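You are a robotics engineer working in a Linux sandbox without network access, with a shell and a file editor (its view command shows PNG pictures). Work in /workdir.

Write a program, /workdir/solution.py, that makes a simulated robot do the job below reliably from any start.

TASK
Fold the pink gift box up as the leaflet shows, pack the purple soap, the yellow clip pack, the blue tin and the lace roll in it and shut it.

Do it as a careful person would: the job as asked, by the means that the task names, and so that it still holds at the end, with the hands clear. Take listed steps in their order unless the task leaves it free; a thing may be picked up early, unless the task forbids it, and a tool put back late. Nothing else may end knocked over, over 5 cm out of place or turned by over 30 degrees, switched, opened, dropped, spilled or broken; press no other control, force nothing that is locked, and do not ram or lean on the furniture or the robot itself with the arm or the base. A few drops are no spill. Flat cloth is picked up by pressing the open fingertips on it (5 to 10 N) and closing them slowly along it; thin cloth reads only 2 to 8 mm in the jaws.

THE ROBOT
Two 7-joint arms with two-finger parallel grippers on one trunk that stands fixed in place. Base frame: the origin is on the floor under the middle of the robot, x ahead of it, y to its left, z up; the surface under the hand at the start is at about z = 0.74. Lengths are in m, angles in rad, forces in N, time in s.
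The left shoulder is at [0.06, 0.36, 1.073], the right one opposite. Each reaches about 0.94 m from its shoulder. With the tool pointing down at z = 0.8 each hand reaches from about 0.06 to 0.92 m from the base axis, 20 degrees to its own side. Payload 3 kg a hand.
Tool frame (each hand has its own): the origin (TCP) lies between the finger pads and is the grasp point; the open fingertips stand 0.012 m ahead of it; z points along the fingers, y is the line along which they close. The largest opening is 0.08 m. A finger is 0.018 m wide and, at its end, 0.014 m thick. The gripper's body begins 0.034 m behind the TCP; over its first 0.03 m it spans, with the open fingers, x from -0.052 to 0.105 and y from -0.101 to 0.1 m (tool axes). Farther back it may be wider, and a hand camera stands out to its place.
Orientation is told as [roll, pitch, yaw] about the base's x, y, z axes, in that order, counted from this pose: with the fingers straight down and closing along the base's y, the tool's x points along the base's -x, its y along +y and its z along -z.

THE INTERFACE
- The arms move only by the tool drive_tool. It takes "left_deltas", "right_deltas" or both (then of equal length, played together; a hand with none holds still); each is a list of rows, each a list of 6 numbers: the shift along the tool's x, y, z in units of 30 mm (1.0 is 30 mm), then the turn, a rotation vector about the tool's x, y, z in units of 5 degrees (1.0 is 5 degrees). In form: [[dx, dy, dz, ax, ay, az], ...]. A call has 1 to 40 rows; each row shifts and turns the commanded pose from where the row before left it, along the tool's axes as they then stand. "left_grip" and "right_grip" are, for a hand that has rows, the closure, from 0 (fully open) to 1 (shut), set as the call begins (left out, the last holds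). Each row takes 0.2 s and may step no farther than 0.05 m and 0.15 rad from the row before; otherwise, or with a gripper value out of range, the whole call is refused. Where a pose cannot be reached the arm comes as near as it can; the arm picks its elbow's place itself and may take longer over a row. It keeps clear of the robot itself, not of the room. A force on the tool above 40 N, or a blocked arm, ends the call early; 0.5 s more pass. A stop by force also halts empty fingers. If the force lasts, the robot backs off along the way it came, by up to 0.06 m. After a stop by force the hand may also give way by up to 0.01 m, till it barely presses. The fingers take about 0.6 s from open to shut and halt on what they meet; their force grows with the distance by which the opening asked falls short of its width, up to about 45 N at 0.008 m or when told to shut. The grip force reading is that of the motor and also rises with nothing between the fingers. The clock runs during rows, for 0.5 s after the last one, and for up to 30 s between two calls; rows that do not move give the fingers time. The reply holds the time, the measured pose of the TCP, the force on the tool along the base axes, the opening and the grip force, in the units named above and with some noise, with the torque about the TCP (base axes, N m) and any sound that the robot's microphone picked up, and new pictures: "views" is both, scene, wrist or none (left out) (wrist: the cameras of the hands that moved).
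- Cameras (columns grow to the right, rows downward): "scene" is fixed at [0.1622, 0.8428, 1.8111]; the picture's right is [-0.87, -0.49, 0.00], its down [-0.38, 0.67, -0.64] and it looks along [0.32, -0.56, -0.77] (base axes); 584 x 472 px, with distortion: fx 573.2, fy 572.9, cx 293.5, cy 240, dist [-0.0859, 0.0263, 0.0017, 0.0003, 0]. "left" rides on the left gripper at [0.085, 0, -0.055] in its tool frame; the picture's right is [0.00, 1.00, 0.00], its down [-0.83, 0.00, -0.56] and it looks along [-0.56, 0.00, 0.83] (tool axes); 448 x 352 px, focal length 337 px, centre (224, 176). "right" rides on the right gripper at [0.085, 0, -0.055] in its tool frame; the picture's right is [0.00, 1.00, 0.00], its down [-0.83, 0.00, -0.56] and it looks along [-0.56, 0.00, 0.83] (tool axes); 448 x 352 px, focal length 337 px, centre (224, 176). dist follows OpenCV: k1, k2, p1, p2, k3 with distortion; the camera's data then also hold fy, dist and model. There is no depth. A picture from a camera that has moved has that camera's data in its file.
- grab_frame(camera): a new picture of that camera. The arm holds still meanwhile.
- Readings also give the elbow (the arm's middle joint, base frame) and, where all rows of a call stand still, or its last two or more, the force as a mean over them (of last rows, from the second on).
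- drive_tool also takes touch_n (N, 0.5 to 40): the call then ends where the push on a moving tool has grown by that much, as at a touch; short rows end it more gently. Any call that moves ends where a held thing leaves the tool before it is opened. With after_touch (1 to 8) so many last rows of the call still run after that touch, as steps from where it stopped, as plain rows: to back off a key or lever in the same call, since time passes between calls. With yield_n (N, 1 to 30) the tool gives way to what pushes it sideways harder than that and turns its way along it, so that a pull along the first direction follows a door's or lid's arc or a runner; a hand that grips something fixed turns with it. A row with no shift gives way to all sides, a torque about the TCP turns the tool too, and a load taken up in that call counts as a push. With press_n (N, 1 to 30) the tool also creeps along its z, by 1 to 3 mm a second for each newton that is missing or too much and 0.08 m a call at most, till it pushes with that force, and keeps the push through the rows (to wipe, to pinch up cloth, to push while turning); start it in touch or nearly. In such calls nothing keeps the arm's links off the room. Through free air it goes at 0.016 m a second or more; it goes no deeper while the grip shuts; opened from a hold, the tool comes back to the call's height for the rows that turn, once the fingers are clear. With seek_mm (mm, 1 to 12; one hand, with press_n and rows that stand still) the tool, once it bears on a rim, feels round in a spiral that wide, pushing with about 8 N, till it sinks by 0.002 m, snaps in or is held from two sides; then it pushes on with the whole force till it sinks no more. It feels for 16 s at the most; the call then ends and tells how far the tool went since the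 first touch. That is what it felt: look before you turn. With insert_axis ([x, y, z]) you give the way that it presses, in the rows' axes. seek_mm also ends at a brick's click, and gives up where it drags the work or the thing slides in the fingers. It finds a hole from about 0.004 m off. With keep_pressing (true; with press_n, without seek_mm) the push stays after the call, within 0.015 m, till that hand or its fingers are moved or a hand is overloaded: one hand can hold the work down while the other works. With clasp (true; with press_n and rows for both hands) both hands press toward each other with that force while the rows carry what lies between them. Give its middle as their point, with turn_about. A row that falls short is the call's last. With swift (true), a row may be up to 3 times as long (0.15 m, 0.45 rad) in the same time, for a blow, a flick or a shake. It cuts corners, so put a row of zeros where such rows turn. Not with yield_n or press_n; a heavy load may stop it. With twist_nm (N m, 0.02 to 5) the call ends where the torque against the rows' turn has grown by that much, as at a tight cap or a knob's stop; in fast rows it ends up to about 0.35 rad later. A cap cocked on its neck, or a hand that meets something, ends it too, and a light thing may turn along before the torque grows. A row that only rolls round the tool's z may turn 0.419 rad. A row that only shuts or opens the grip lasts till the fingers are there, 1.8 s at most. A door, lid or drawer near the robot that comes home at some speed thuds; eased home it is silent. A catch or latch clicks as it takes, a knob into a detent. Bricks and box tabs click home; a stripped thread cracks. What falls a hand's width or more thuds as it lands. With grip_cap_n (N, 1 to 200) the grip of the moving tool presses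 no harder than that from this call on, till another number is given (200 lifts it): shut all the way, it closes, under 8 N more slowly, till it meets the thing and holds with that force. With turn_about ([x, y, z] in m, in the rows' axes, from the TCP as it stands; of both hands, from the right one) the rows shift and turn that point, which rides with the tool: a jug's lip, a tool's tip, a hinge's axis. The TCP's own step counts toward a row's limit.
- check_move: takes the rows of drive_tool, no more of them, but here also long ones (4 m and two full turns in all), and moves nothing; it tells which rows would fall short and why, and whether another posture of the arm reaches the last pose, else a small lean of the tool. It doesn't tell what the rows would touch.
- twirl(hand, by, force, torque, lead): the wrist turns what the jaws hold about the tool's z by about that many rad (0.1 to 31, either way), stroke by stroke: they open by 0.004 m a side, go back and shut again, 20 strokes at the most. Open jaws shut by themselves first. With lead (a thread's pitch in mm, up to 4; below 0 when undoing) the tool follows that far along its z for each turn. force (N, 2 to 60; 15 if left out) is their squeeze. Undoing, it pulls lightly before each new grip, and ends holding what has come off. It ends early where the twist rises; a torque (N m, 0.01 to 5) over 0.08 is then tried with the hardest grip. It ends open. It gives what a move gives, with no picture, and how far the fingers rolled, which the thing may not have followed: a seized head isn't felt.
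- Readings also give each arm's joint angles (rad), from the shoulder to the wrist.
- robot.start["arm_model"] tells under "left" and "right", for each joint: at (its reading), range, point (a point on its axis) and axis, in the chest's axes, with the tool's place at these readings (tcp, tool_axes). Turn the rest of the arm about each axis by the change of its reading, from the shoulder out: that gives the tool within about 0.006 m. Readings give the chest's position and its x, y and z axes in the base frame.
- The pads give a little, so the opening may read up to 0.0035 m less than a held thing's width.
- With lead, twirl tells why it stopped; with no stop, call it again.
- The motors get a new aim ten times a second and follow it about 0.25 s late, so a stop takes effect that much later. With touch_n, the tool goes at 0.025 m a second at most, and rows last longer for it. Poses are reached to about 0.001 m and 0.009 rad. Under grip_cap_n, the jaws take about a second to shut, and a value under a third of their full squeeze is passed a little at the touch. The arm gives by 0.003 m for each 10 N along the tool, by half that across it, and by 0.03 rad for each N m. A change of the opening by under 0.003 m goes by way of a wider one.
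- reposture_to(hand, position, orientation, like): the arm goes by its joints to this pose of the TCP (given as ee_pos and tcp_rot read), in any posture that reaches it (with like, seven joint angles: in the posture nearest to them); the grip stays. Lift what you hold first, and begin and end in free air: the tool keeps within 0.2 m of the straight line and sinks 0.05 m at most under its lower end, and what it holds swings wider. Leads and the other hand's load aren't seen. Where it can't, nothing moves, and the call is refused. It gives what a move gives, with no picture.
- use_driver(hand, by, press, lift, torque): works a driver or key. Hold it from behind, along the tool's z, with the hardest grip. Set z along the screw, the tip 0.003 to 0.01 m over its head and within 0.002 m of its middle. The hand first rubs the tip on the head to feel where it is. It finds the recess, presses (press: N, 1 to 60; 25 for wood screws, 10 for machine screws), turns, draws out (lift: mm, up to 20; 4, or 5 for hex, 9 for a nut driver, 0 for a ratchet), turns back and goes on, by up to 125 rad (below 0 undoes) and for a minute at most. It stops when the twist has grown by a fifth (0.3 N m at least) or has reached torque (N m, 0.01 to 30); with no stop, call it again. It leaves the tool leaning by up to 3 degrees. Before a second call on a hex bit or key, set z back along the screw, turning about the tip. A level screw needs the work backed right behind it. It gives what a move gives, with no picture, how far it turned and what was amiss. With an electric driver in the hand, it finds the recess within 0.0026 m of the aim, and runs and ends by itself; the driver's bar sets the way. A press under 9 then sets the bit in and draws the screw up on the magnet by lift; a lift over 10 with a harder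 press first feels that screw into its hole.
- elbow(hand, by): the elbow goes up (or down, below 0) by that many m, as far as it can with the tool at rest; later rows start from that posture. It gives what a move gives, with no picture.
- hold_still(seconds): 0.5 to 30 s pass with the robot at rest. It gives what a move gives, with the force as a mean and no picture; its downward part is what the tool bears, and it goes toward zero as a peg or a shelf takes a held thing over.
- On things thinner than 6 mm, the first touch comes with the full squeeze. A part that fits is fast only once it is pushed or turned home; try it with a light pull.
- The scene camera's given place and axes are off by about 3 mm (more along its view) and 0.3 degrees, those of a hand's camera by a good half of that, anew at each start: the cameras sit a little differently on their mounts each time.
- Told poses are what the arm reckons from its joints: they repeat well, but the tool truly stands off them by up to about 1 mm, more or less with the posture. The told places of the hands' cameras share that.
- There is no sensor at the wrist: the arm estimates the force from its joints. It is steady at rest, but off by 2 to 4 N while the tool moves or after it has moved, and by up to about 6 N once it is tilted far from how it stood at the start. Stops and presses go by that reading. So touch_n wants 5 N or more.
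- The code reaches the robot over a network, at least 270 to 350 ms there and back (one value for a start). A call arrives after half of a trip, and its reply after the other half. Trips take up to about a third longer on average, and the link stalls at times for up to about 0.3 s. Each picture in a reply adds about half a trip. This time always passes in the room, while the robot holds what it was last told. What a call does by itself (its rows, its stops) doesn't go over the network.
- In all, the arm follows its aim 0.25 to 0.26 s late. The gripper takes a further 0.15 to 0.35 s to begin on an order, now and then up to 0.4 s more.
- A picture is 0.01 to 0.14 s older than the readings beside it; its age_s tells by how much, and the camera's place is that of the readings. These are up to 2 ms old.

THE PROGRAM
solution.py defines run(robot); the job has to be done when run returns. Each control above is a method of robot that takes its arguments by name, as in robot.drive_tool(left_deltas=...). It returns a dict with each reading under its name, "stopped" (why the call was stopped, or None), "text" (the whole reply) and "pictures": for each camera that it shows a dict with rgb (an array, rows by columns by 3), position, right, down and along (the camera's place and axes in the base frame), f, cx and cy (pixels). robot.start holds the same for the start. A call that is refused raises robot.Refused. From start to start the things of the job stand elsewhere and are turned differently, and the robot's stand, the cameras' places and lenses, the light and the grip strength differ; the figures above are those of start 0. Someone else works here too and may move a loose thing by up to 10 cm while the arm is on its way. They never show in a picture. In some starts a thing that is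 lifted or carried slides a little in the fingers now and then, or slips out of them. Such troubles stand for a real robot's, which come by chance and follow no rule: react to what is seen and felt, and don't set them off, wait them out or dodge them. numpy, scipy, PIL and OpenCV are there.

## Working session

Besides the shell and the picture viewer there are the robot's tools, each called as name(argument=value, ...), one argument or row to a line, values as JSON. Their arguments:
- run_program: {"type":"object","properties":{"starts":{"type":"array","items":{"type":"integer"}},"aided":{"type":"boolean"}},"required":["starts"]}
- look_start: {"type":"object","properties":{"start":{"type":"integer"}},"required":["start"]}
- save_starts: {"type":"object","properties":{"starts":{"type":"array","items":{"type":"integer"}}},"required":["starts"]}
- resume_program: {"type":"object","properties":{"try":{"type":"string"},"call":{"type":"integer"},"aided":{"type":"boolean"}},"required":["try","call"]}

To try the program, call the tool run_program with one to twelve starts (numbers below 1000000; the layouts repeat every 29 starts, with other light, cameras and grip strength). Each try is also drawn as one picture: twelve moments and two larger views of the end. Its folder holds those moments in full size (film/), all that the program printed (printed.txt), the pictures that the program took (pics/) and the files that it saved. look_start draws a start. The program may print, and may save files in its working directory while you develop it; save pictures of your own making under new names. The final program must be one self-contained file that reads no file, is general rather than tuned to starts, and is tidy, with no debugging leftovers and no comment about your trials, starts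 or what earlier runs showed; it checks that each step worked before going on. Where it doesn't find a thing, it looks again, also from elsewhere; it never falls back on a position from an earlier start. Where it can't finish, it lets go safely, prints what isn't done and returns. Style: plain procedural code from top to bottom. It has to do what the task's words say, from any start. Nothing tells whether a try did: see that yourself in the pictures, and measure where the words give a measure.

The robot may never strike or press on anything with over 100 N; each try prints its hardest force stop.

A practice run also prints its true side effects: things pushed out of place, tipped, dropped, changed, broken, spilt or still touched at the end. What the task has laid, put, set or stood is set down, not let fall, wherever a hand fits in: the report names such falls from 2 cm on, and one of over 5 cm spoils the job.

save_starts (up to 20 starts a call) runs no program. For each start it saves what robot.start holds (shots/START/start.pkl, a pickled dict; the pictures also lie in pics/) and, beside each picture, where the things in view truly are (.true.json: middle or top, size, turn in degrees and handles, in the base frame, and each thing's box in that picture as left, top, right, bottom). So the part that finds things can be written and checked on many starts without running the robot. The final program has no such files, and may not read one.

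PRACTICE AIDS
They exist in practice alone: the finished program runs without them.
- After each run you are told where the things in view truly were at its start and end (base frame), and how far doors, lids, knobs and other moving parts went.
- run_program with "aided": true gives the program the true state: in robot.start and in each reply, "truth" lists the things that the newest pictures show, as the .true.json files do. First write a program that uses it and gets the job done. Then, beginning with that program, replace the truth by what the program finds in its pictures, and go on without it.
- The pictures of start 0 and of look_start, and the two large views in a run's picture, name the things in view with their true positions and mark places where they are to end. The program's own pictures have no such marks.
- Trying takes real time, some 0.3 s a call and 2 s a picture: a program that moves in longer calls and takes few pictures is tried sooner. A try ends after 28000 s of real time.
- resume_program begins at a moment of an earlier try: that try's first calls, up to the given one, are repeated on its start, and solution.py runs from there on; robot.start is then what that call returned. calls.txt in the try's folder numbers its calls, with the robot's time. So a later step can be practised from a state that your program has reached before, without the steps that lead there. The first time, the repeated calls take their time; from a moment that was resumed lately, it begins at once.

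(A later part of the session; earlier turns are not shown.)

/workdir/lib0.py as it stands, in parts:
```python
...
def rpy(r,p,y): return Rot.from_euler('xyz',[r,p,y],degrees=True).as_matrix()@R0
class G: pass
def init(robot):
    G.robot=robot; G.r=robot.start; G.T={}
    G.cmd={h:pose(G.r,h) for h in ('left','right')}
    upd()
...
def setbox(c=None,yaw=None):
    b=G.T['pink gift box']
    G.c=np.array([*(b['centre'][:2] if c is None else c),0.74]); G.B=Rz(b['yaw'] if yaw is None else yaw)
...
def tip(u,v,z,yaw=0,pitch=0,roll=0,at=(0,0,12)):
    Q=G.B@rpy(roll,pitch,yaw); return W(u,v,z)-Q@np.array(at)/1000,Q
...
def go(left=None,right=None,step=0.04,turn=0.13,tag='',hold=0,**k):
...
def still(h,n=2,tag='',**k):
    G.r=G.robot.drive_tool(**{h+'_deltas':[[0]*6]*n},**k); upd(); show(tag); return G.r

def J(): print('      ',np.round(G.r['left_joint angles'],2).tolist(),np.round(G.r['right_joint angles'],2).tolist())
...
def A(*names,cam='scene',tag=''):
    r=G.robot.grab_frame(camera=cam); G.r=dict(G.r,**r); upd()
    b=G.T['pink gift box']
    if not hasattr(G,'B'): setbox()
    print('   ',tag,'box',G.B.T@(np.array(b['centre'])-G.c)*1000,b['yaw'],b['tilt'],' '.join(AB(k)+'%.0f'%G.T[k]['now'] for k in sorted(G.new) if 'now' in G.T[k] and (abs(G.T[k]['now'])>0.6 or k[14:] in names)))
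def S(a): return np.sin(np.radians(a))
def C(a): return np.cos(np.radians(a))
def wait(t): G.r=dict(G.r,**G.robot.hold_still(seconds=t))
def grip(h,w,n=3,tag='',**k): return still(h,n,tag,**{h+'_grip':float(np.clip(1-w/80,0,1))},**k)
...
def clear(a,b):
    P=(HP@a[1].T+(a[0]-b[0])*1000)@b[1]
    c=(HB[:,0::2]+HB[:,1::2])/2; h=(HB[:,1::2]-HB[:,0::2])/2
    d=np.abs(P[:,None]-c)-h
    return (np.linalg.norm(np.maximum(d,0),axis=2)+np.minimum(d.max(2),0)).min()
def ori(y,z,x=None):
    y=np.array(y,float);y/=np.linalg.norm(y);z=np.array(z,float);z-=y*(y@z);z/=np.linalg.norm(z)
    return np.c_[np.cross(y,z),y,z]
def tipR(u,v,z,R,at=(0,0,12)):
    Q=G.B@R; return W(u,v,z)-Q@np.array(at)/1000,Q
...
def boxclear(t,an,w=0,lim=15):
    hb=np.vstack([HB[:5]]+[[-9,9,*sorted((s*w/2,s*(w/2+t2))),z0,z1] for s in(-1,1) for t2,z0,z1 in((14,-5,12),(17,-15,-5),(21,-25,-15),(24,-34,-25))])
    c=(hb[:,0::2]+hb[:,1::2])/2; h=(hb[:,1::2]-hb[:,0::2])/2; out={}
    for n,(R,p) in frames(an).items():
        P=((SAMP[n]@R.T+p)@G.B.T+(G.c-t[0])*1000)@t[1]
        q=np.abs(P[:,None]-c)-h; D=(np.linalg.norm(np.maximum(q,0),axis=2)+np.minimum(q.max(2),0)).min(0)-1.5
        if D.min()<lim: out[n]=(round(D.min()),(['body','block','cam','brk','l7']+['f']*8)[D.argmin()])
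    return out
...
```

resume_program(
  try="045_start2",
  call=153,
  aided=true,
)

```text
start 2: the program ran to its end; ended at 452 s after 62 calls; force stops 0; side effects: none; picture: runs/047_start2/film.png
truly, at the start (base frame, m): pink gift box middle [0.531, 0.086, 0.741], turned -102.0 degrees; purple soap middle [0.638, -0.267, 0.757], turned 89.0 degrees; pink gift box inside top [0.533, 0.085, 0.743], turned -102.0 degrees; yellow clip pack middle [0.64, -0.183, 0.756], turned 89.0 degrees; blue tin middle [0.731, -0.184, 0.757], turned 89.0 degrees; lace roll middle [0.729, -0.268, 0.757], turned 89.0 degrees; pink gift box left back ear middle [0.644, 0.18, 0.741], turned to 0.0 degrees (shut 90.0, open 0.0); pink gift box left lid wing middle [0.729, 0.151, 0.741], turned to 0.0 degrees (shut 90.0, open 0.0); pink gift box back wall middle [0.62, 0.067, 0.741], turned to -0.0 degrees (shut 90.0, open 0.0); pink gift box left side middle [0.555, 0.199, 0.741], turned to 0.0 degrees (shut 90.0, open 0.0); pink gift box lid middle [0.704, 0.049, 0.741], turned to -0.0 degrees (shut 90.0, open 0.0); board of goods middle [0.682, -0.226, 0.744], turned 89.0 degrees; pink gift box right side middle [0.507, -0.028, 0.741], turned to 0.0 degrees (shut 90.0, open 0.0); pink gift box lid flap middle [0.784, 0.032, 0.741], turned to 0.0 degrees (shut 90.0, open 0.0); pink gift box left front ear middle [0.465, 0.218, 0.741], turned to -0.0 degrees (shut 90.0, open 0.0); pink gift box right back ear middle [0.596, -0.047, 0.741], turned to 0.0 degrees (shut 90.0, open 0.0)
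truly, at the end (base frame, m): pink gift box middle [0.529, 0.098, 0.741], turned -103.0 degrees; purple soap middle [0.638, -0.267, 0.757], turned 89.0 degrees; pink gift box inside top [0.531, 0.097, 0.743], turned -103.0 degrees; yellow clip pack middle [0.64, -0.183, 0.756], turned 89.0 degrees; blue tin middle [0.731, -0.184, 0.757], turned 89.0 degrees; lace roll middle [0.729, -0.268, 0.757], turned 89.0 degrees; pink gift box left front ear middle [0.481, 0.173, 0.766], turned to 89.6 degrees (shut 90.0, open 0.0); pink gift box left side middle [0.549, 0.187, 0.766], turned to 90.2 degrees (shut 90.0, open 0.0); pink gift box wall top middle [0.467, 0.112, 0.791], turned to 80.6 degrees (shut 90.0, open 0.0); pink gift box inner wall middle [0.471, 0.111, 0.767], turned to 98.5 degrees (shut 90.0, open 0.0); pink gift box front wall middle [0.464, 0.113, 0.766], turned to 89.5 degrees (shut 90.0, open 0.0); pink gift box back wall middle [0.612, 0.079, 0.758], turned to 40.9 degrees (shut 90.0, open 0.0); pink gift box right side middle [0.508, 0.009, 0.766], turned to 89.7 degrees (shut 90.0, open 0.0); pink gift box left lid wing middle [0.691, 0.162, 0.826], turned to 47.7 degrees (shut 90.0, open 0.0); pink gift box right back ear middle [0.577, 0.021, 0.766], turned to 89.0 degrees (shut 90.0, open 0.0); pink gift box right lid wing middle [0.646, -0.03, 0.827], turned to 51.0 degrees (shut 90.0, open 0.0)
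truly, parts that move: pink gift box left back ear turns from 90 (shut) to 0 (open) degrees: 0 at the start, 0 to 89.3 on the way, 89.3 at the end; pink gift box left lid wing turns from 90 (shut) to 0 (open) degrees: 0 at the start, 0 to 90 on the way, 47.7 at the end; pink gift box back wall turns from 90 (shut) to 0 (open) degrees: -0 at the start, -0.5 to 41.7 on the way, 40.9 at the end; pink gift box left side turns from 90 (shut) to 0 (open) degrees: 0 at the start, 0 to 91 on the way, 90.2 at the end; pink gift box lid turns from 90 (shut) to 0 (open) degrees: -0 at the start, -0.1 to 5.9 on the way, 0.6 at the end; pink gift box right side turns from 90 (shut) to 0 (open) degrees: 0 at the start, 0 to 90 on the way, 89.7 at the end; pink gift box lid flap turns from 90 (shut) to 0 (open) degrees: 0 at the start, 0 to 166.2 on the way, 98.3 at the end; pink gift box left front ear turns from 90 (shut) to 0 (open) degrees: -0 at the start, -0 to 89.6 on the way, 89.6 at the end
     box [0. 0. 2.] -103.0 0 FW=90 IW=99 LBE=89 LFE=90 LS=89 RBE=89 RS=90 WT=80
preload t=322.4 | l [-62.1 194.1   3.3] F[-4.8 -2.7 13.2] o4.3 | r [137.1 193.3   0. ] F[11.9  1.5  2.1] o3.2
     box [-3.6  2.2  2. ] -103.0 0 FW=90 IW=99 LBE=89 LFE=90 LS=89 RBE=89 RLW=33 RS=90 WT=80
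     box [-2.6  2.5  2. ] -103.0 0 FW=90 IW=99 LBE=89 LFE=90 LS=89 RBE=89 RLW=49 RS=90 WT=80
preload t=351.5 | l [-136.6  191.9    0.3] F[-9.7  1.4 -0.1] o4.3 | r [ 58.1 192.9   2.3] F[ 1.8 -2.5 11.8] o3.4
     box [1.7 1.4 2. ] -103.0 0 FW=90 IW=99 LBE=89 LFE=90 LLW=34 LS=89 RBE=89 RS=90 WT=80
     box [0.7 1.2 2. ] -103.0 0 FW=90 IW=98 LBE=89 LFE=90 LLW=48 LS=89 RBE=89 RS=90 WT=80
preload t=383.7 | l [  0.5 159.6   6.6] F[-3.7 -5.9 17.4] o60.1 | r [ 44.6 288.6   2.2] F[-2.9  8.5 -0.4] o3.4
     box [-0.2  1.   2. ] -103.0 0 FW=90 IW=98 LBE=89 LFE=90 LLW=48 LS=89 LF=11 RBE=89 RS=90 WT=80
     box [-0.2  1.   2. ] -103.0 0 FW=90 IW=98 LBE=89 LLW=48 LS=89 LF=98 RBE=89 RS=90 WT=80
     box [-1.  -0.2  2. ] -103.0 0 FW=90 IW=98 LBE=89 LFE=90 LLW=48 LS=89 LF=98 RBE=89 RLW=49 RS=90 WT=80
     box [-0.2  1.   2. ] -102.0 0 FW=90 IW=98 LBE=89 LFE=90 LS=90 LF=98 RBE=89 RLW=89 WT=81
     box [-0.5 -2.2  3. ] -104.0 1 FW=90 IW=98 LBE=89 LFE=90 LS=91 L=5 LF=98 RBE=89 RLW=89 WT=81
     box [-0.4 99.5  1. ] -103.0 0 BW=41 FW=90 IW=98 LFE=90 LLW=48 LS=90 RBE=89 RLW=51 RS=90 WT=81
```

```bash
cd /workdir; tail -2 runs/047_start2/calls.txt; cat > e14.py <<'E'
def vs(s,psi,out,BW=90,sp=92,be=55,ga=25,o=38,up=0):
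    e=np.array([0,C(psi),S(psi)]);n=np.array([0,-S(psi),C(psi)]);u=np.array([s,0,0.])
    h=np.array([0,66.6+49*C(BW),1.5+49*S(BW)])
    y=u*S(be)+n*C(be); z=(-u*C(be)+n*S(be))*C(ga)-e*S(ga)
    R=ori(y,z)
    if R[1,0]>0: R=ori(-y,z)
    P=h+e*sp+u*(89+out)+n*(o*C(be)-1.5-up)-y*o/2-e*9*C(ga)*0
    return tipR(*P,R,at=(9 if ga>0 else 0,0,12) if False else (-9,0,12))
def run(robot):
    init(robot);A(); setbox()
    K,H='right','left'
    print([round(clear(vs(1,p,-5),vs(-1,p,-5))) for p in (125,140,160)])
    go(right=tip(100,120,220,270),left=tip(-200,0,150,45))
    h=lambda z: tip(-94,-38,z,0,-32)
    go(left=h(80),left_grip=1-24/80);go(left=h(54),step=0.01);go(left=h(45),step=0.003,hold=1)
    k=lambda v,z: tip(60,v+9,z,270)
    go(right=[k(215,200),k(215,88)],right_grip=0.95)
    P=[k(66.6+174.5*C(a)+1.5*S(a),1.5+173*S(a)-np.interp(a,(43,90),(33,10))) for a in range(43,89,3)]
    q=lambda a,r: k(66.6+r*C(a)+1.5*S(a),50.5+r*S(a)-1.5*C(a))
    go(right=P+[q(a,np.interp(a,(90,180),(112,100))) for a in range(93,127,3)]);A()
    go(left=[tip(-100,-38,58,0,-32),tip(-200,-40,130,0,-20)]);A()
    print(clear(q(126,107),vs(-1,126,24)))
    go(left=[tip(-220,0,190,90),vs(-1,126,50,up=30),vs(-1,126,24,up=8),vs(-1,127,24)],left_grip=1-38/80);A()
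    go(right=[k(30,180),tip(200,60,220,180),tip(220,0,200,90),vs(1,126,50,up=30),vs(1,126,24,up=8),vs(1,127,24)],right_grip=1-38/80);A();J()
    for out in (10,0,-4):
        go(left=vs(-1,128,out),right=vs(1,128,out),step=0.005,hold=1);A()
    for a0,a1 in ((128,140),(140,150),(150,160)):
        r=range(a0+2,a1+1,2)
        go(left=[vs(-1,a,-4,ga=np.interp(a,(128,160),(25,10))) for a in r],right=[vs(1,a,-4,ga=np.interp(a,(128,160),(25,10))) for a in r]);A()
E
cat lib0.py e14.py > solution.py
```

```text
214 451.0 s drive_tool
215 451.3 s grab_frame
```

resume_program(
  try="047_start2",
  call=215,
  aided=true,
)

```text
start 2: the program ran to its end; ended at 472 s after 9 calls; force stops 1, the hardest at 40 N; side effects: gift box roll is still touched; gift box lid is still touched; gift box left side is still touched; gift box left dust is still touched; picture: runs/048_start2/film.png
truly, at the start (base frame, m): pink gift box middle [0.531, 0.086, 0.741], turned -102.0 degrees; purple soap middle [0.638, -0.267, 0.757], turned 89.0 degrees; pink gift box inside top [0.533, 0.085, 0.743], turned -102.0 degrees; yellow clip pack middle [0.64, -0.183, 0.756], turned 89.0 degrees; blue tin middle [0.731, -0.184, 0.757], turned 89.0 degrees; lace roll middle [0.729, -0.268, 0.757], turned 89.0 degrees; pink gift box left back ear middle [0.644, 0.18, 0.741], turned to 0.0 degrees (shut 90.0, open 0.0); pink gift box left lid wing middle [0.729, 0.151, 0.741], turned to 0.0 degrees (shut 90.0, open 0.0); pink gift box back wall middle [0.62, 0.067, 0.741], turned to -0.0 degrees (shut 90.0, open 0.0); pink gift box left side middle [0.555, 0.199, 0.741], turned to 0.0 degrees (shut 90.0, open 0.0); pink gift box lid middle [0.704, 0.049, 0.741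], turned to -0.0 degrees (shut 90.0, open 0.0); board of goods middle [0.682, -0.226, 0.744], turned 89.0 degrees; pink gift box right side middle [0.507, -0.028, 0.741], turned to 0.0 degrees (shut 90.0, open 0.0); pink gift box lid flap middle [0.784, 0.032, 0.741], turned to 0.0 degrees (shut 90.0, open 0.0); pink gift box left front ear middle [0.465, 0.218, 0.741], turned to -0.0 degrees (shut 90.0, open 0.0); pink gift box right back ear middle [0.596, -0.047, 0.741], turned to 0.0 degrees (shut 90.0, open 0.0)
truly, at the end (base frame, m): pink gift box middle [0.509, 0.094, 0.742], turned -114.0 degrees; purple soap middle [0.638, -0.267, 0.757], turned 89.0 degrees; pink gift box inside top [0.51, 0.093, 0.743], turned -114.0 degrees; pink gift box left side middle [0.546, 0.177, 0.766], turned to 90.2 degrees (shut 90.0, open 0.0); pink gift box lid flap middle [0.509, 0.094, 0.893], turned to 98.8 degrees (shut 90.0, open 0.0); pink gift box lid middle [0.547, 0.077, 0.847], turned to 22.8 degrees (shut 90.0, open 0.0); pink gift box right lid wing middle [0.494, -0.007, 0.844], turned to 51.0 degrees (shut 90.0, open 0.0); pink gift box left lid wing middle [0.591, 0.172, 0.851], turned to -11.0 degrees (shut 90.0, open 0.0); pink gift box wall top middle [0.451, 0.12, 0.791], turned to 80.7 degrees (shut 90.0, open 0.0); pink gift box inner wall middle [0.454, 0.118, 0.767], turned to 98.3 degrees (shut 90.0, open 0.0); pink gift box front wall middle [0.448, 0.121, 0.766], turned to 89.5 degrees (shut 90.0, open 0.0); pink gift box left back ear middle [0.592, 0.127, 0.766], turned to 90.0 degrees (shut 90.0, open 0.0); pink gift box right back ear middle [0.54, 0.01, 0.766], turned to 90.0 degrees (shut 90.0, open 0.0); pink gift box back wall middle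 [0.569, 0.067, 0.766], turned to 90.5 degrees (shut 90.0, open 0.0); pink gift box right side middle [0.472, 0.01, 0.766], turned to 89.7 degrees (shut 90.0, open 0.0); board of goods middle [0.682, -0.226, 0.744], turned 89.0 degrees
truly, parts that move: pink gift box left back ear turns from 90 (shut) to 0 (open) degrees: 0 at the start, 0 to 90 on the way, 90 at the end; pink gift box left lid wing turns from 90 (shut) to 0 (open) degrees: 0 at the start, -29.4 to 90 on the way, -11 at the end; pink gift box back wall turns from 90 (shut) to 0 (open) degrees: -0 at the start, -0.1 to 90.5 on the way, 90.5 at the end; pink gift box left side turns from 90 (shut) to 0 (open) degrees: 0 at the start, 0 to 91 on the way, 90.2 at the end; pink gift box lid turns from 90 (shut) to 0 (open) degrees: -0 at the start, -0.1 to 28.5 on the way, 22.8 at the end; pink gift box right side turns from 90 (shut) to 0 (open) degrees: 0 at the start, 0 to 89.9 on the way, 89.7 at the end; pink gift box lid flap turns from 90 (shut) to 0 (open) degrees: 0 at the start, 0 to 166.2 on the way, 98.8 at the end; pink gift box left front ear turns from 90 (shut) to 0 (open) degrees: -0 at the start, -0 to -0 on the way, -0 at the end
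     box [0. 0. 1.] -103.0 0 BW=41 FW=90 IW=98 LBE=89 LLW=48 LS=90 RBE=89 RFE=90 RS=90 WT=81
[7, 7, 7]
 t=455.0 | l [-199.9    0.1  149.7] F[ 0.2 -1.1 -1.8] o29.8 | r [ 99.1 119.1 219.8] F[-0.3  0.5  1.7] o60.2
 t=457.4 | l [-93.5 -37.8  79.7] F[-2.   0.9  0.6] o23.8 | r [ 99.3 119.2 219.8] F[0.2 0.1 1.8] o60.2
 t=458.9 | l [-93.9 -37.8  53.8] F[-0.6  3.1 -0.2] o23.8 | r [ 99.2 119.  219.8] F[-0.7 -0.2  1.2] o60.2
 t=460.7 | l [-93.3 -37.2  50.1] F[-0.2 -1.6 10.7] o23.8 | r [ 99.3 119.  219.9] F[-0.   0.5  0.8] o60.2
 t=463.4 | l [-93.4 -37.1  50. ] F[-1.4  0.3 10.6] o23.8 | r [ 60.5 223.2  87.1] F[-0.3 -0.4  1.1] o3.4
 t=469.9 | l [-93.3 -36.8  49.6] F[-0.6  0.1  9.5] o23.6 | r [ 59.5  13.3 138.7] F[-1.1  1.3  4.3] o3.4
     box [  6.6 -10.8   1. ] -109.0 0 BW=90 FW=90 IW=98 LBE=90 LLW=-29 LS=90 L=28 LF=99 RBE=90 RFE=90 RLW=51 RS=90 WT=81
 t=471.6 | l [-93.8 -36.7  51. ] F[-4.1  0.4 -0.1] o23.8 | r [ 60.4  13.6 138.1] F[-0.1  0.7  1.9] o3.2 STOP stopped in row 2 (left hand): the force on the tool passed its limit at 40 N (the readings are from after the stop); the commanded pose is now the measured one
```

```bash
cd /workdir; cat > tmp/c2.py <<'E'
exec(open('lib0.py').read())
G.c=np.array([0,0,0.]);G.B=np.eye(3)
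def vs(s,psi,out,BW=90,sp=92,be=55,ga=25,o=38,up=0,cam=-1):
    e=np.array([0,C(psi),S(psi)]);n=np.array([0,-S(psi),C(psi)]);u=np.array([s,0,0.])
    h=np.array([0,66.6+49*C(BW),1.5+49*S(BW)])
    y=u*S(be)+n*C(be); z=(-u*C(be)+n*S(be))*C(ga)-e*S(ga)
    R=ori(y,z)
    if R[1,0]*cam<0: R=ori(-y,z)
    P=h+e*sp+u*(89+out)+n*(o*C(be)-1.5-up)-y*o/2
    return tipR(*P,R,at=(9*cam,0,12))
base=dict(RS=90,LS=90,RBE=90,LBE=90,RFE=90,LFE=90,FW=90,WT=80,IW=99,BW=90,LF=98)
for be in (45,50,55):
  for ga in (0,15,25):
    print(be,ga,[[round(clear(vs(1,128,-4,be=be,ga=ga,cam=c1),vs(-1,128,-4,be=be,ga=ga,cam=c2))) for c1,c2 in ((-1,-1),(1,1))]], boxclear(vs(1,160,-4,be=be,ga=ga,cam=1),dict(base,L=70,RLW=100,LLW=100),38,12))
for pit in (-30,-40):
    h=tip(0,-67,51,90,pit)
    print([boxclear(h,dict(base,L=L,RLW=50,LLW=50),50,30) for L in (30,38,45)], clear(h,tip(60,12,137,270)))
E
python3 tmp/c2.py
```

```text
45 0 [[67, 67]] {'L': (0, 'f'), 'LF': (11, 'f'), 'RS': (-1, 'f'), 'RLW': (0, 'f')}
45 15 [[54, 54]] {'WT': (10, 'f'), 'IW': (10, 'f'), 'L': (-1, 'f'), 'LF': (10, 'f'), 'RS': (-1, 'f'), 'RLW': (-1, 'f')}
45 25 [[43, 43]] {'WT': (10, 'f'), 'IW': (10, 'f'), 'L': (-2, 'f'), 'LF': (9, 'f'), 'RS': (-3, 'f'), 'RLW': (-2, 'f')}
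50 0 [[47, 47]] {'L': (1, 'f'), 'LF': (11, 'f'), 'RS': (2, 'f'), 'RLW': (0, 'f')}
50 15 [[35, 35]] {'WT': (12, 'f'), 'L': (-2, 'f'), 'LF': (11, 'f'), 'RS': (2, 'f'), 'RLW': (-2, 'f')}
50 25 [[26, 26]] {'WT': (11, 'f'), 'IW': (11, 'f'), 'L': (-3, 'f'), 'LF': (9, 'f'), 'RS': (0, 'f'), 'RLW': (-3, 'f')}
55 0 [[28, 28]] {'L': (1, 'f'), 'LF': (11, 'f'), 'RS': (5, 'f'), 'RLW': (0, 'f')}
55 15 [[17, 17]] {'L': (-2, 'f'), 'LF': (11, 'f'), 'RS': (5, 'f'), 'RLW': (-2, 'f')}
55 25 [[9, 9]] {'L': (-2, 'f'), 'LF': (9, 'f'), 'RS': (3, 'f'), 'RLW': (-3, 'f')}
[{'FW': (-1, 'f'), 'WT': (-1, 'f'), 'IW': (1, 'f'), 'LF': (22, 'block'), 'RFE': (8, 'f'), 'LFE': (8, 'f')}, {'FW': (-1, 'f'), 'WT': (-1, 'f'), 'IW': (1, 'f'), 'LF': (14, 'block'), 'RFE': (8, 'f'), 'LFE': (8, 'f')}, {'FW': (-1, 'f'), 'WT': (-1, 'f'), 'IW': (1, 'f'), 'LF': (16, 'block'), 'RFE': (8, 'f'), 'LFE': (8, 'f')}] 50.747810216768436
[{'FW': (-1, 'f'), 'WT': (-1, 'f'), 'IW': (2, 'f'), 'RFE': (7, 'f'), 'LFE': (7, 'f')}, {'FW': (-1, 'f'), 'WT': (-1, 'f'), 'IW': (2, 'f'), 'LF': (26, 'block'), 'RFE': (7, 'f'), 'LFE': (7, 'f')}, {'FW': (-1, 'f'), 'WT': (-1, 'f'), 'IW': (2, 'f'), 'LF': (28, 'block'), 'RFE': (7, 'f'), 'LFE': (7, 'f')}] 63.81706143375669
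```

```bash
cd /workdir; cat > e14.py <<'E'
def vs(s,psi,out,BW=90,sp=92,be=50,ga=10,o=34,up=0):
    e=np.array([0,C(psi),S(psi)]);n=np.array([0,-S(psi),C(psi)]);u=np.array([s,0,0.])
    h=np.array([0,66.6+49*C(BW),1.5+49*S(BW)])
    y=u*S(be)+n*C(be); z=(-u*C(be)+n*S(be))*C(ga)-e*S(ga)
    R=ori(y,z)
    if R[1,0]>0: R=ori(-y,z)
    P=h+e*sp+u*(89+out)+n*(o*C(be)-1.5-up)-y*o/2
    return tipR(*P,R,at=(9,0,12))
def run(robot):
    init(robot);A(); setbox()
    K,H='right','left'
    go(right=tip(100,120,220,270),left=tip(-100,-100,150,90))
    h=lambda z: tip(0,-64,z,90,-40,at=(9,0,12))
    go(left=h(80),left_grip=1-50/80);go(left=h(56),step=0.01);go(left=h(47),step=0.003,hold=1)
    k=lambda v,z: tip(10,v+9,z,270)
    go(right=[k(215,200),k(215,88)],right_grip=0.95)
    P=[k(66.6+174.5*C(a)+1.5*S(a),1.5+173*S(a)-np.interp(a,(43,90),(33,10))) for a in range(43,89,3)]
    q=lambda a,r: k(66.6+r*C(a)+1.5*S(a),50.5+r*S(a)-1.5*C(a))
    go(right=P+[q(a,np.interp(a,(90,180),(112,100))) for a in range(93,130,3)]);A()
    go(left=[h(60),tip(-60,-120,110,90,-20),tip(-200,-80,150,90)]);A()
    print(clear(q(129,107),vs(-1,129,22)))
    go(left=[vs(-1,129,60,up=30),vs(-1,129,22,up=8),vs(-1,130,22)],left_grip=1-34/80);A()
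    go(right=[k(20,170),tip(200,60,200,180),tip(220,0,180,90),vs(1,129,60,up=30),vs(1,129,22,up=8),vs(1,130,22)],right_grip=1-34/80);A();J()
    for out in (10,0,-4):
        go(left=vs(-1,130,out),right=vs(1,130,out),step=0.005,hold=1);A()
    for a0,a1 in ((130,140),(140,150),(150,156)):
        r=range(a0+2,a1+1,2)
        go(left=[vs(-1,a,-4) for a in r],right=[vs(1,a,-4) for a in r]);A()
E
cat lib0.py e14.py > solution.py
```

```text
(no output)
```

resume_program(
  try="047_start2",
  call=215,
  aided=true,
)

```text
start 2: the program ran to its end; ended at 498 s after 26 calls; force stops 0; side effects: none; picture: runs/049_start2/film.png
truly, at the start (base frame, m): pink gift box middle [0.531, 0.086, 0.741], turned -102.0 degrees; purple soap middle [0.638, -0.267, 0.757], turned 89.0 degrees; pink gift box inside top [0.533, 0.085, 0.743], turned -102.0 degrees; yellow clip pack middle [0.64, -0.183, 0.756], turned 89.0 degrees; blue tin middle [0.731, -0.184, 0.757], turned 89.0 degrees; lace roll middle [0.729, -0.268, 0.757], turned 89.0 degrees; pink gift box left back ear middle [0.644, 0.18, 0.741], turned to 0.0 degrees (shut 90.0, open 0.0); pink gift box left lid wing middle [0.729, 0.151, 0.741], turned to 0.0 degrees (shut 90.0, open 0.0); pink gift box back wall middle [0.62, 0.067, 0.741], turned to -0.0 degrees (shut 90.0, open 0.0); pink gift box left side middle [0.555, 0.199, 0.741], turned to 0.0 degrees (shut 90.0, open 0.0); pink gift box lid middle [0.704, 0.049, 0.741], turned to -0.0 degrees (shut 90.0, open 0.0); board of goods middle [0.682, -0.226, 0.744], turned 89.0 degrees; pink gift box right side middle [0.507, -0.028, 0.741], turned to 0.0 degrees (shut 90.0, open 0.0); pink gift box lid flap middle [0.784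, 0.032, 0.741], turned to 0.0 degrees (shut 90.0, open 0.0); pink gift box left front ear middle [0.465, 0.218, 0.741], turned to -0.0 degrees (shut 90.0, open 0.0); pink gift box right back ear middle [0.596, -0.047, 0.741], turned to 0.0 degrees (shut 90.0, open 0.0)
truly, at the end (base frame, m): pink gift box middle [0.341, 0.142, 0.741], turned -102.0 degrees; pink gift box inside top [0.343, 0.142, 0.743], turned -102.0 degrees; blue tin middle [0.731, -0.184, 0.757], turned 89.0 degrees; lace roll middle [0.729, -0.268, 0.757], turned 89.0 degrees; pink gift box right lid wing middle [0.448, 0.019, 0.833], turned to 50.9 degrees (shut 90.0, open 0.0); pink gift box left lid wing middle [0.49, 0.212, 0.833], turned to 47.7 degrees (shut 90.0, open 0.0); pink gift box lid middle [0.479, 0.113, 0.823], turned to 14.4 degrees (shut 90.0, open 0.0); pink gift box lid flap middle [0.496, 0.109, 0.882], turned to 98.2 degrees (shut 90.0, open 0.0); pink gift box right back ear middle [0.39, 0.066, 0.766], turned to 88.7 degrees (shut 90.0, open 0.0); pink gift box left back ear middle [0.416, 0.192, 0.766], turned to 89.8 degrees (shut 90.0, open 0.0); pink gift box back wall middle [0.425, 0.124, 0.757], turned to 39.7 degrees (shut 90.0, open 0.0); pink gift box right side middle [0.322, 0.053, 0.766], turned to 89.7 degrees (shut 90.0, open 0.0); pink gift box left side middle [0.36, 0.232, 0.766], turned to 90.2 degrees (shut 90.0, open 0.0); pink gift box wall top middle [0.279, 0.155, 0.791], turned to 83.2 degrees (shut 90.0, open 0.0); pink gift box inner wall middle [0.283, 0.155, 0.767], turned to 95.9 degrees (shut 90.0, open 0.0); pink gift box front wall middle [0.276, 0.156, 0.766], turned to 89.5 degrees (shut 90.0, open 0.0)
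truly, parts that move: pink gift box left back ear turns from 90 (shut) to 0 (open) degrees: 0 at the start, 0 to 90 on the way, 89.8 at the end; pink gift box left lid wing turns from 90 (shut) to 0 (open) degrees: 0 at the start, 0 to 47.7 on the way, 47.7 at the end; pink gift box back wall turns from 90 (shut) to 0 (open) degrees: -0 at the start, -0 to 90.5 on the way, 39.7 at the end; pink gift box left side turns from 90 (shut) to 0 (open) degrees: 0 at the start, 0 to 90.2 on the way, 90.2 at the end; pink gift box lid turns from 90 (shut) to 0 (open) degrees: -0 at the start, -0 to 37.3 on the way, 14.4 at the end; pink gift box right side turns from 90 (shut) to 0 (open) degrees: 0 at the start, 0 to 89.7 on the way, 89.7 at the end; pink gift box lid flap turns from 90 (shut) to 0 (open) degrees: 0 at the start, 0 to 98.3 on the way, 98.2 at the end; pink gift box left front ear turns from 90 (shut) to 0 (open) degrees: -0 at the start, -0 to -0 on the way, -0 at the end
8 | l [  0.5 -56.   58.4] F[-3.4  1.1 16. ] o49.3 | r [ 99.8 119.  220. ] F[-0.5 -0.3  0.4] o60.2
 t=462.9 | l [  0.5 -56.   58.2] F[-3.5  1.  14.5] o49.3 | r [ 10.3 223.7  87.2] F[-0.3 -1.   1.7] o4.3
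 t=469.5 | l [  0.8 -56.2  58.2] F[-3.  -0.8 15.6] o49.4 | r [  9.5   9.7 134.8] F[-0.4  1.2  1.7] o4.3
     box [0. 0. 3.] -103.0 1 BW=90 FW=90 IW=96 LBE=90 LLW=48 LS=90 L=37 LF=98 RBE=90 RLW=51 RS=90 WT=83
 t=472.4 | l [-200.   -79.3  150.4] F[-0.3  1.3 -1.5] o49.7 | r [  9.8   9.7 134.2] F[-0.7  0.5 -0.4] o4.3
     box [   0.1 -142.6    1. ] -103.0 0 BW=52 FW=90 IW=96 LBE=90 LLW=48 LS=90 L=17 LF=98 RBE=89 RLW=51 RS=90 WT=83
13.592746214781648
 t=475.9 | l [-98.    7.2 109.1] F[ 0.2  1.5 -1.2] o33.7 | r [ 10.    9.8 134.1] F[ 0.3 -0.2  0.8] o4.3
     box [   0.  -146.8    1. ] -103.0 0 BW=50 FW=90 IW=96 LBE=90 LLW=48 LS=90 L=16 LF=98 RBE=89 RLW=51 RS=90 WT=83
 t=485.2 | l [-98.7   7.3 109.4] F[-0.5  1.3 -3.3] o33.7 | r [ 99.2   6.7 109.5] F[-0.6  0.9  0.3] o34.3
     box [   0.  -146.8    1. ] -103.0 0 BW=46 FW=90 IW=96 LBE=90 LLW=48 LS=90 L=16 LF=98 RBE=89 RLW=51 RS=90 WT=83
       [-0.94, 1.34, 1.27, 1.8, -0.48, 1.4, 0.71] [0.14, 0.52, 0.33, 2.08, 1.05, 0.89, 0.22]
 t=487.3 | l [-86.4   7.9 109.3] F[-3.2  2.6 -1.2] o33.7 | r [ 87.2   6.8 109.3] F[-0.6 -0.4 -0.4] o34.3
     box [   0.  -146.8    1. ] -103.0 0 BW=46 FW=90 IW=96 LBE=90 LLW=48 LS=90 L=16 LF=98 RBE=89 RLW=51 RS=90 WT=83
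 t=489.4 | l [-76.9   7.4 109.1] F[-1.3  2.3 -2.5] o33.7 | r [ 76.4   6.8 109.3] F[0.  0.  0.1] o34.3
     box [   0.2 -147.7    1. ] -103.0 0 BW=46 FW=90 IW=96 LBE=90 LLW=48 LS=90 L=16 LF=98 RBE=89 RLW=51 RS=90 WT=83
 t=491.0 | l [-72.8   7.7 109.2] F[-2.7  1.  -2.4] o33.7 | r [ 73.1   7.1 109.4] F[-0.4  0.   0.3] o34.3
     box [  -1.5 -149.2    1. ] -103.0 0 BW=46 FW=90 IW=96 LBE=90 LLW=48 LS=90 L=16 LF=98 RBE=89 RLW=51 RS=90 WT=83
 t=493.4 | l [-72.4  -1.9  98.7] F[-1.6  3.4 -1.6] o33.7 | r [72.8 -2.5 98.6] F[-0.6  0.2 -0.6] o34.3
     box [  -3.  -151.6    1. ] -103.0 0 BW=46 FW=90 IW=96 LBE=90 LLW=48 LS=90 L=16 LF=98 RBE=89 RLW=51 RS=90 WT=83
 t=495.7 | l [-72.5  -8.9  86.5] F[-2.2 -0.4 -1.7] o33.7 | r [73.4 -9.7 86.1] F[0.4 0.7 0.8] o34.3
     box [   1.9 -177.1    1. ] -102.0 0 BW=42 FW=90 IW=96 LBE=90 LLW=48 LS=90 L=15 LF=98 RBE=89 RLW=51 RS=90 WT=83
 t=497.6 | l [-72.2 -11.3  78.9] F[-0.9 -0.  -0.6] o33.7 | r [ 73.5 -13.2  78.4] F[-0.7  0.2  1.2] o34.3
     box [  -0.6 -193.1    1. ] -102.0 0 BW=40 FW=90 IW=96 LBE=90 LLW=48 LS=90 L=14 LF=98 RBE=89 RLW=51 RS=90 WT=83
```

```bash
cd /workdir
cat > e15.py <<'E'
def down(x,y,z,yaw): 
    Q=rpy(0,0,yaw); return np.array([x,y,z])-Q[:,2]*0.012,Q
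def pack(name,u,v,yaw,w):
    t=G.T[name]; x,y,_=t['centre']; py=t['yaw'] if w>50 else 0
    go(right=down(x,y,0.87,py),right_grip=0 if w>50 else 0.1)
    go(right=down(x,y,0.755,py),step=0.02,hold=1)
    grip('right',0,n=6,grip_cap_n=15,tag='grip')
    go(right=down(x,y,0.87,py),step=0.03);wait(1);print(G.r['right_wrist_force'])
    go(right=[tip(u,v,130,yaw),tip(u,v,40,yaw)]);go(right=tip(u,v,9.5,yaw),step=0.008,hold=1,tag='set')
    grip('right',w+5,n=4,tag='open');wait(1);print(G.r['right_wrist_force'])
    go(right=tip(u,v,130,yaw),step=0.02);A()
    c=np.array(G.T[name]['centre']);print('   ',name,G.B.T@(c-G.c)*1000)
def run(robot):
    init(robot);A(); setbox();G.quiet=1
    go(left=tip(-250,-100,200,90),right=tip(230,0,150,180));A()
    T=dict(G.T)
    pack('blue tin',0,-22,90,48)
    pack('lace roll',0,29,90,48)
    pack('yellow clip pack',-50,5,180,70)
    pack('purple soap',52,5,180,66)
    still('right',grip_cap_n=200);A(cam='right')
E
cat lib0.py e15.py > solution.py
```

```text
(no output)
```

resume_program(
  try="047_start2",
  call=215,
  aided=true,
)

```text
start 2: the program ran to its end; ended at 544 s after 42 calls; force stops 1, the hardest at 40 N; side effects: gift box right side is still touched; gift soap is still touched; picture: runs/050_start2/film.png
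truly, at the start (base frame, m): pink gift box middle [0.531, 0.086, 0.741], turned -102.0 degrees; purple soap middle [0.638, -0.267, 0.757], turned 89.0 degrees; pink gift box inside top [0.533, 0.085, 0.743], turned -102.0 degrees; yellow clip pack middle [0.64, -0.183, 0.756], turned 89.0 degrees; blue tin middle [0.731, -0.184, 0.757], turned 89.0 degrees; lace roll middle [0.729, -0.268, 0.757], turned 89.0 degrees; pink gift box left back ear middle [0.644, 0.18, 0.741], turned to 0.0 degrees (shut 90.0, open 0.0); pink gift box left lid wing middle [0.729, 0.151, 0.741], turned to 0.0 degrees (shut 90.0, open 0.0); pink gift box back wall middle [0.62, 0.067, 0.741], turned to -0.0 degrees (shut 90.0, open 0.0); pink gift box left side middle [0.555, 0.199, 0.741], turned to 0.0 degrees (shut 90.0, open 0.0); pink gift box lid middle [0.704, 0.049, 0.741], turned to -0.0 degrees (shut 90.0, open 0.0); board of goods middle [0.682, -0.226, 0.744], turned 89.0 degrees; pink gift box right side middle [0.507, -0.028, 0.741], turned to 0.0 degrees (shut 90.0, open 0.0); pink gift box lid flap middle [0.784, 0.032, 0.741], turned to 0.0 degrees (shut 90.0, open 0.0); pink gift box left front ear middle [0.465, 0.218, 0.741], turned to -0.0 degrees (shut 90.0, open 0.0); pink gift box right back ear middle [0.596, -0.047, 0.741], turned to 0.0 degrees (shut 90.0, open 0.0)
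truly, at the end (base frame, m): pink gift box middle [0.539, 0.128, 0.741], turned -105.0 degrees; purple soap middle [0.522, 0.049, 0.798], turned 77.0 degrees; pink gift box right side middle [0.516, 0.04, 0.766], turned to 90.3 degrees (shut 90.0, open 0.0); pink gift box right back ear middle [0.585, 0.051, 0.766], turned to 88.8 degrees (shut 90.0, open 0.0); pink gift box right front ear middle [0.462, 0.084, 0.766], turned to 89.6 degrees (shut 90.0, open 0.0); pink gift box wall top middle [0.478, 0.144, 0.791], turned to 80.6 degrees (shut 90.0, open 0.0); pink gift box inner wall middle [0.481, 0.143, 0.767], turned to 98.4 degrees (shut 90.0, open 0.0); pink gift box front wall middle [0.474, 0.145, 0.766], turned to 89.5 degrees (shut 90.0, open 0.0); pink gift box back wall middle [0.625, 0.106, 0.753], turned to 28.1 degrees (shut 90.0, open 0.0); pink gift box right lid wing middle [0.67, -0.008, 0.806], turned to 50.9 degrees (shut 90.0, open 0.0); pink gift box left back ear middle [0.62, 0.174, 0.767], turned to 82.4 degrees (shut 90.0, open 0.0); pink gift box left side middle [0.562, 0.217, 0.766], turned to 88.8 degrees (shut 90.0, open 0.0); pink gift box lid middle [0.699, 0.087, 0.792], turned to -1.8 degrees (shut 90.0, open 0.0); pink gift box lid flap middle [0.741, 0.076, 0.836], turned to 98.3 degrees (shut 90.0, open 0.0); pink gift box left lid wing middle [0.721, 0.184, 0.805], turned to 47.5 degrees (shut 90.0, open 0.0); board of goods middle [0.682, -0.226, 0.744], turned 89.0 degrees
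truly, parts that move: pink gift box left back ear turns from 90 (shut) to 0 (open) degrees: 0 at the start, 0 to 89.3 on the way, 82.4 at the end; pink gift box left lid wing turns from 90 (shut) to 0 (open) degrees: 0 at the start, 0 to 47.7 on the way, 47.5 at the end; pink gift box back wall turns from 90 (shut) to 0 (open) degrees: -0 at the start, -0 to 40.9 on the way, 28.1 at the end; pink gift box left side turns from 90 (shut) to 0 (open) degrees: 0 at the start, 0 to 90.2 on the way, 88.8 at the end; pink gift box lid turns from 90 (shut) to 0 (open) degrees: -0 at the start, -1.9 to 0.4 on the way, -1.8 at the end; pink gift box right side turns from 90 (shut) to 0 (open) degrees: 0 at the start, 0 to 90.3 on the way, 90.3 at the end; pink gift box lid flap turns from 90 (shut) to 0 (open) degrees: 0 at the start, 0 to 98.3 on the way, 98.3 at the end; pink gift box left front ear turns from 90 (shut) to 0 (open) degrees: -0 at the start, -0 to -0 on the way, -0 at the end
     box [0. 0. 1.] -103.0 0 BW=41 FW=90 IW=98 LBE=89 LLW=48 LS=90 RBE=89 RLW=51 RS=90 WT=81
     box [0. 0. 1.] -103.0 0 BW=41 FW=90 IW=98 LBE=89 LS=90 LF=98 RBE=89 RLW=51 RS=90 WT=81
grip t=464.6 | l [-249.5  -99.8  199.4] F[-0.6 -0.4 -1.7] o29.8 | r [229.5 260.   13.4] F[-0.3 -0.3  1.2] o46.3
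[0.4, 0.7, 0.4]
set t=473.7 | l [-249.5  -99.8  199.4] F[-2.6  2.  -1.8] o29.8 | r [  0.  -22.3   8.9] F[-0.6 -0.1  1.3] o46.3
open t=475.5 | l [-249.5  -99.8  199.4] F[-2.   2.  -2.1] o29.8 | r [  0.  -22.2   9. ] F[-0.5 -0.3  1.5] o53.3
[-0.3, 0.6, 1.3]
     box [0. 0. 1.] -103.0 0 BW=41 FW=90 IW=98 LBE=89 LLW=48 LS=90 LF=98 RBE=89 RLW=51 RS=90 WT=81
    blue tin [229.3 260.3  17. ]
grip t=488.9 | l [-249.6 -100.   199.5] F[-2.   0.2 -2.5] o29.8 | r [311.5 276.4  13.9] F[ 0.4 -0.5  3.1] o47.2
[0.1, 0.2, 1.4]
set t=497.6 | l [-249.6  -99.9  199.4] F[-2.8 -1.1 -1.7] o29.8 | r [ 0.1 28.9  9.1] F[-1.  -1.   3.9] o47.2
open t=499.6 | l [-249.6  -99.9  199.4] F[-3.2 -0.6 -1.1] o29.8 | r [ 0.2 28.7  8.1] F[ 0.6 -0.9  1.5] o53.2
[-0.8, -0.4, 1.6]
     box [0. 0. 1.] -103.0 0 BW=41 FW=90 IW=98 LBE=89 LLW=48 LS=90 LF=98 RBE=89 RLW=51 RS=90 WT=81
    lace roll [311.6 277.2  17. ]
grip t=513.4 | l [-249.6  -99.9  199.4] F[ 0.9  1.5 -1.9] o29.8 | r [248.4 170.6  13.6] F[ 0.1 -0.6  1.5] o68.9
[0.3, -0.1, 1.2]
set t=522.2 | l [-249.4  -99.9  199.5] F[-1.4  1.8 -1. ] o29.8 | r [-49.7   4.6   8.2] F[-0.2  0.3  2.2] o68.9
open t=524.1 | l [-249.4  -99.9  199.5] F[-1.3  1.5 -0.8] o29.8 | r [-49.6   4.8   7.9] F[-0.5  1.   3.2] o74.2
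[1.0, 0.4, 3.1]
     box [-32.5   2.8   1. ] -105.0 0 BW=27 FW=90 IW=98 LBE=82 LLW=48 LS=89 L=-2 LF=98 RBE=89 RLW=51 RS=90 WT=81
    yellow clip pack [-65.4   3.4  11. ]
grip t=536.9 | l [-249.6 -100.   199.5] F[-1.3  1.2 -2.3] o29.8 | r [331.2 188.4  13. ] F[-0.2  0.4  1.3] o65.8
[0.0, 1.6, 0.2]
 t=543.8 | l [-249.5 -100.   199.6] F[-2.2  0.   0.1] o29.8 | r [49.3  4.1 49.8] F[ 0.8 -0.6  3.9] o65.8 STOP stopped in row 12 (right hand): the force on the tool passed its limit at 40 N (the readings are from after the stop); the commanded pose is now the measured one
```

```bash
cd /workdir; ls runs/050_start2/film runs/050_start2/pics | tr '\n' ' '; sed -n '/^21[5-9]\|^2[2-5]/p' runs/050_start2/calls.txt | tr '\n' ';'
```

```text
runs/050_start2/film: 00_451s.png 01_451s.png 02_451s.png 03_452s.png 04_456s.png 05_480s.png 06_480s.png 07_480s.png 08_504s.png 09_528s.png 10_528s.png 11_544s.png  runs/050_start2/pics: 266_scene.json 266_scene.png 267_scene.json 267_scene.png 269_scene.json 269_scene.png 281_scene.json 281_scene.png 292_scene.json 292_scene.png 303_scene.json 303_scene.png 22 60.2 s grab_frame;23 62.5 s drive_tool;24 63.8 s drive_tool;25 64.1 s grab_frame;215 451.3 s grab_frame;216 451.7 s grab_frame;217 455.3 s drive_tool;218 455.6 s grab_frame;219 458.8 s drive_tool;220 461.0 s drive_tool;221 464.6 s drive_tool;222 466.4 s drive_tool;223 468.2 s hold_still;224 471.9 s drive_tool;225 473.7 s drive_tool;226 475.5 s drive_tool;227 477.4 s hold_still;228 479.6 s drive_tool;229 479.9 s grab_frame;230 483.0 s drive_tool;231 485.3 s drive_tool;232 488.9 s drive_tool;233 490.5 s drive_tool;234 492.3 s hold_still;235 495.8 s drive_tool;236 497.6 s drive_tool;237 499.6 s drive_tool;238 501.5 s hold_still;239 504.0 s drive_tool;240 504.3 s grab_frame;241 508.1 s drive_tool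;242 510.4 s drive_tool;243 513.4 s drive_tool;244 515.2 s drive_tool;245 517.0 s hold_still;246 520.4 s drive_tool;247 522.2 s drive_tool;248 524.1 s drive_tool;249 525.9 s hold_still;250 528.1 s drive_tool;251 528.5 s grab_frame;252 531.7 s drive_tool;253 533.9 s drive_tool;254 536.9 s drive_tool;255 538.5 s drive_tool;256 540.4 s hold_still;257 543.8 s drive_tool;
```

View /workdir/runs/050_start2/film.png

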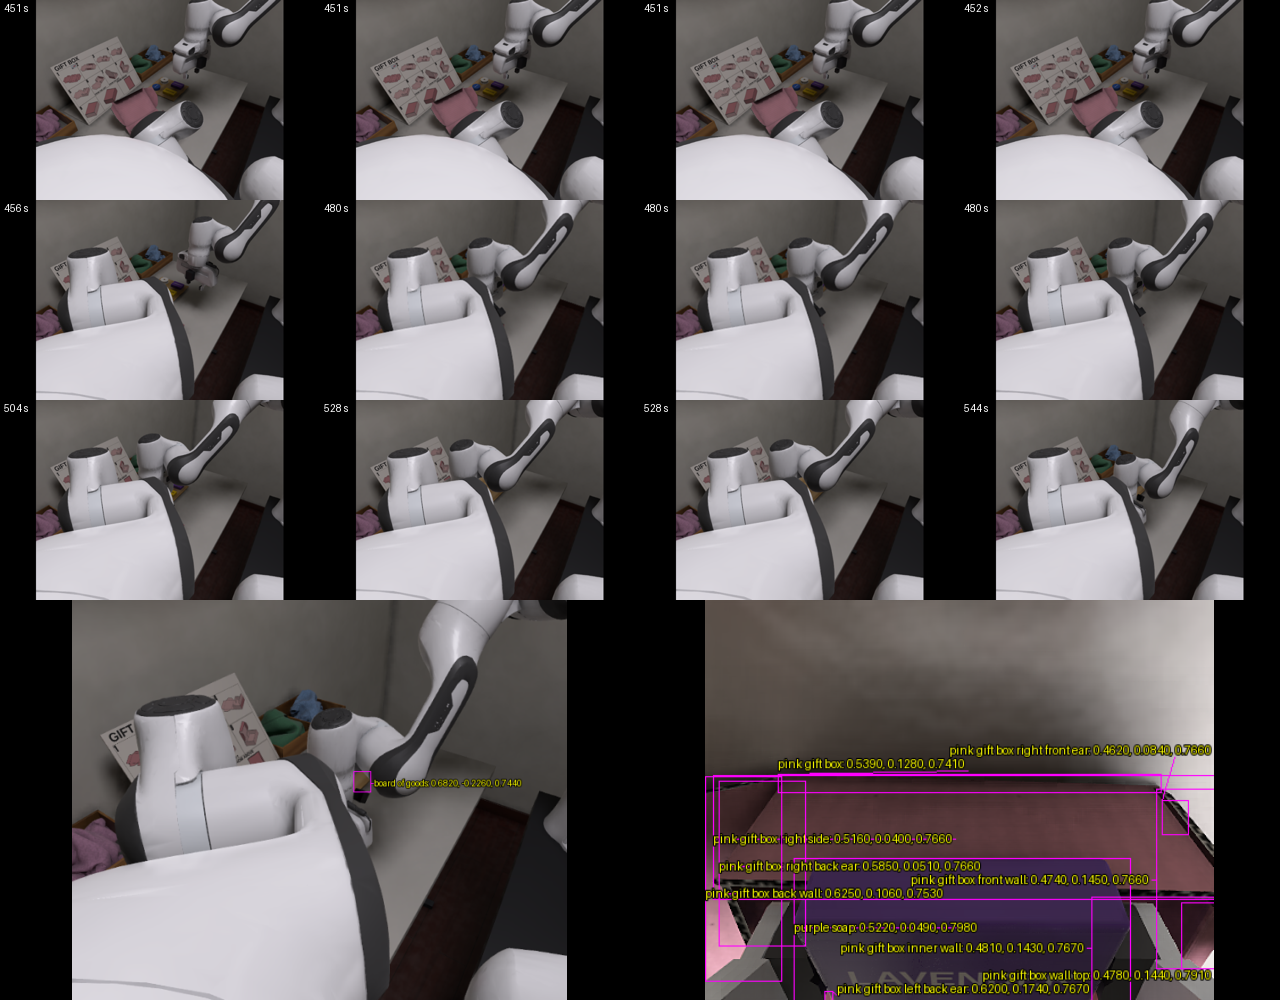

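```bash
cd /workdir; cat > e16.py <<'E'
def run(robot):
    init(robot);A(cam='right'); setbox([0.529,0.098],-103);G.quiet=0
    k=lambda z: tip(-50,5,z,180)
    G.cmd['right']=k(40)
    A(cam='right')
    for z in (25,15,9.5):
        go(right=k(z),step=0.008,hold=1);A(cam='right')
    grip('right',75,n=4);A(cam='right')
    for z in (15,25,40):
        go(right=k(z),step=0.005,hold=1);A(cam='right')
E
cat lib0.py e16.py > solution.py
```

```text
(no output)
```

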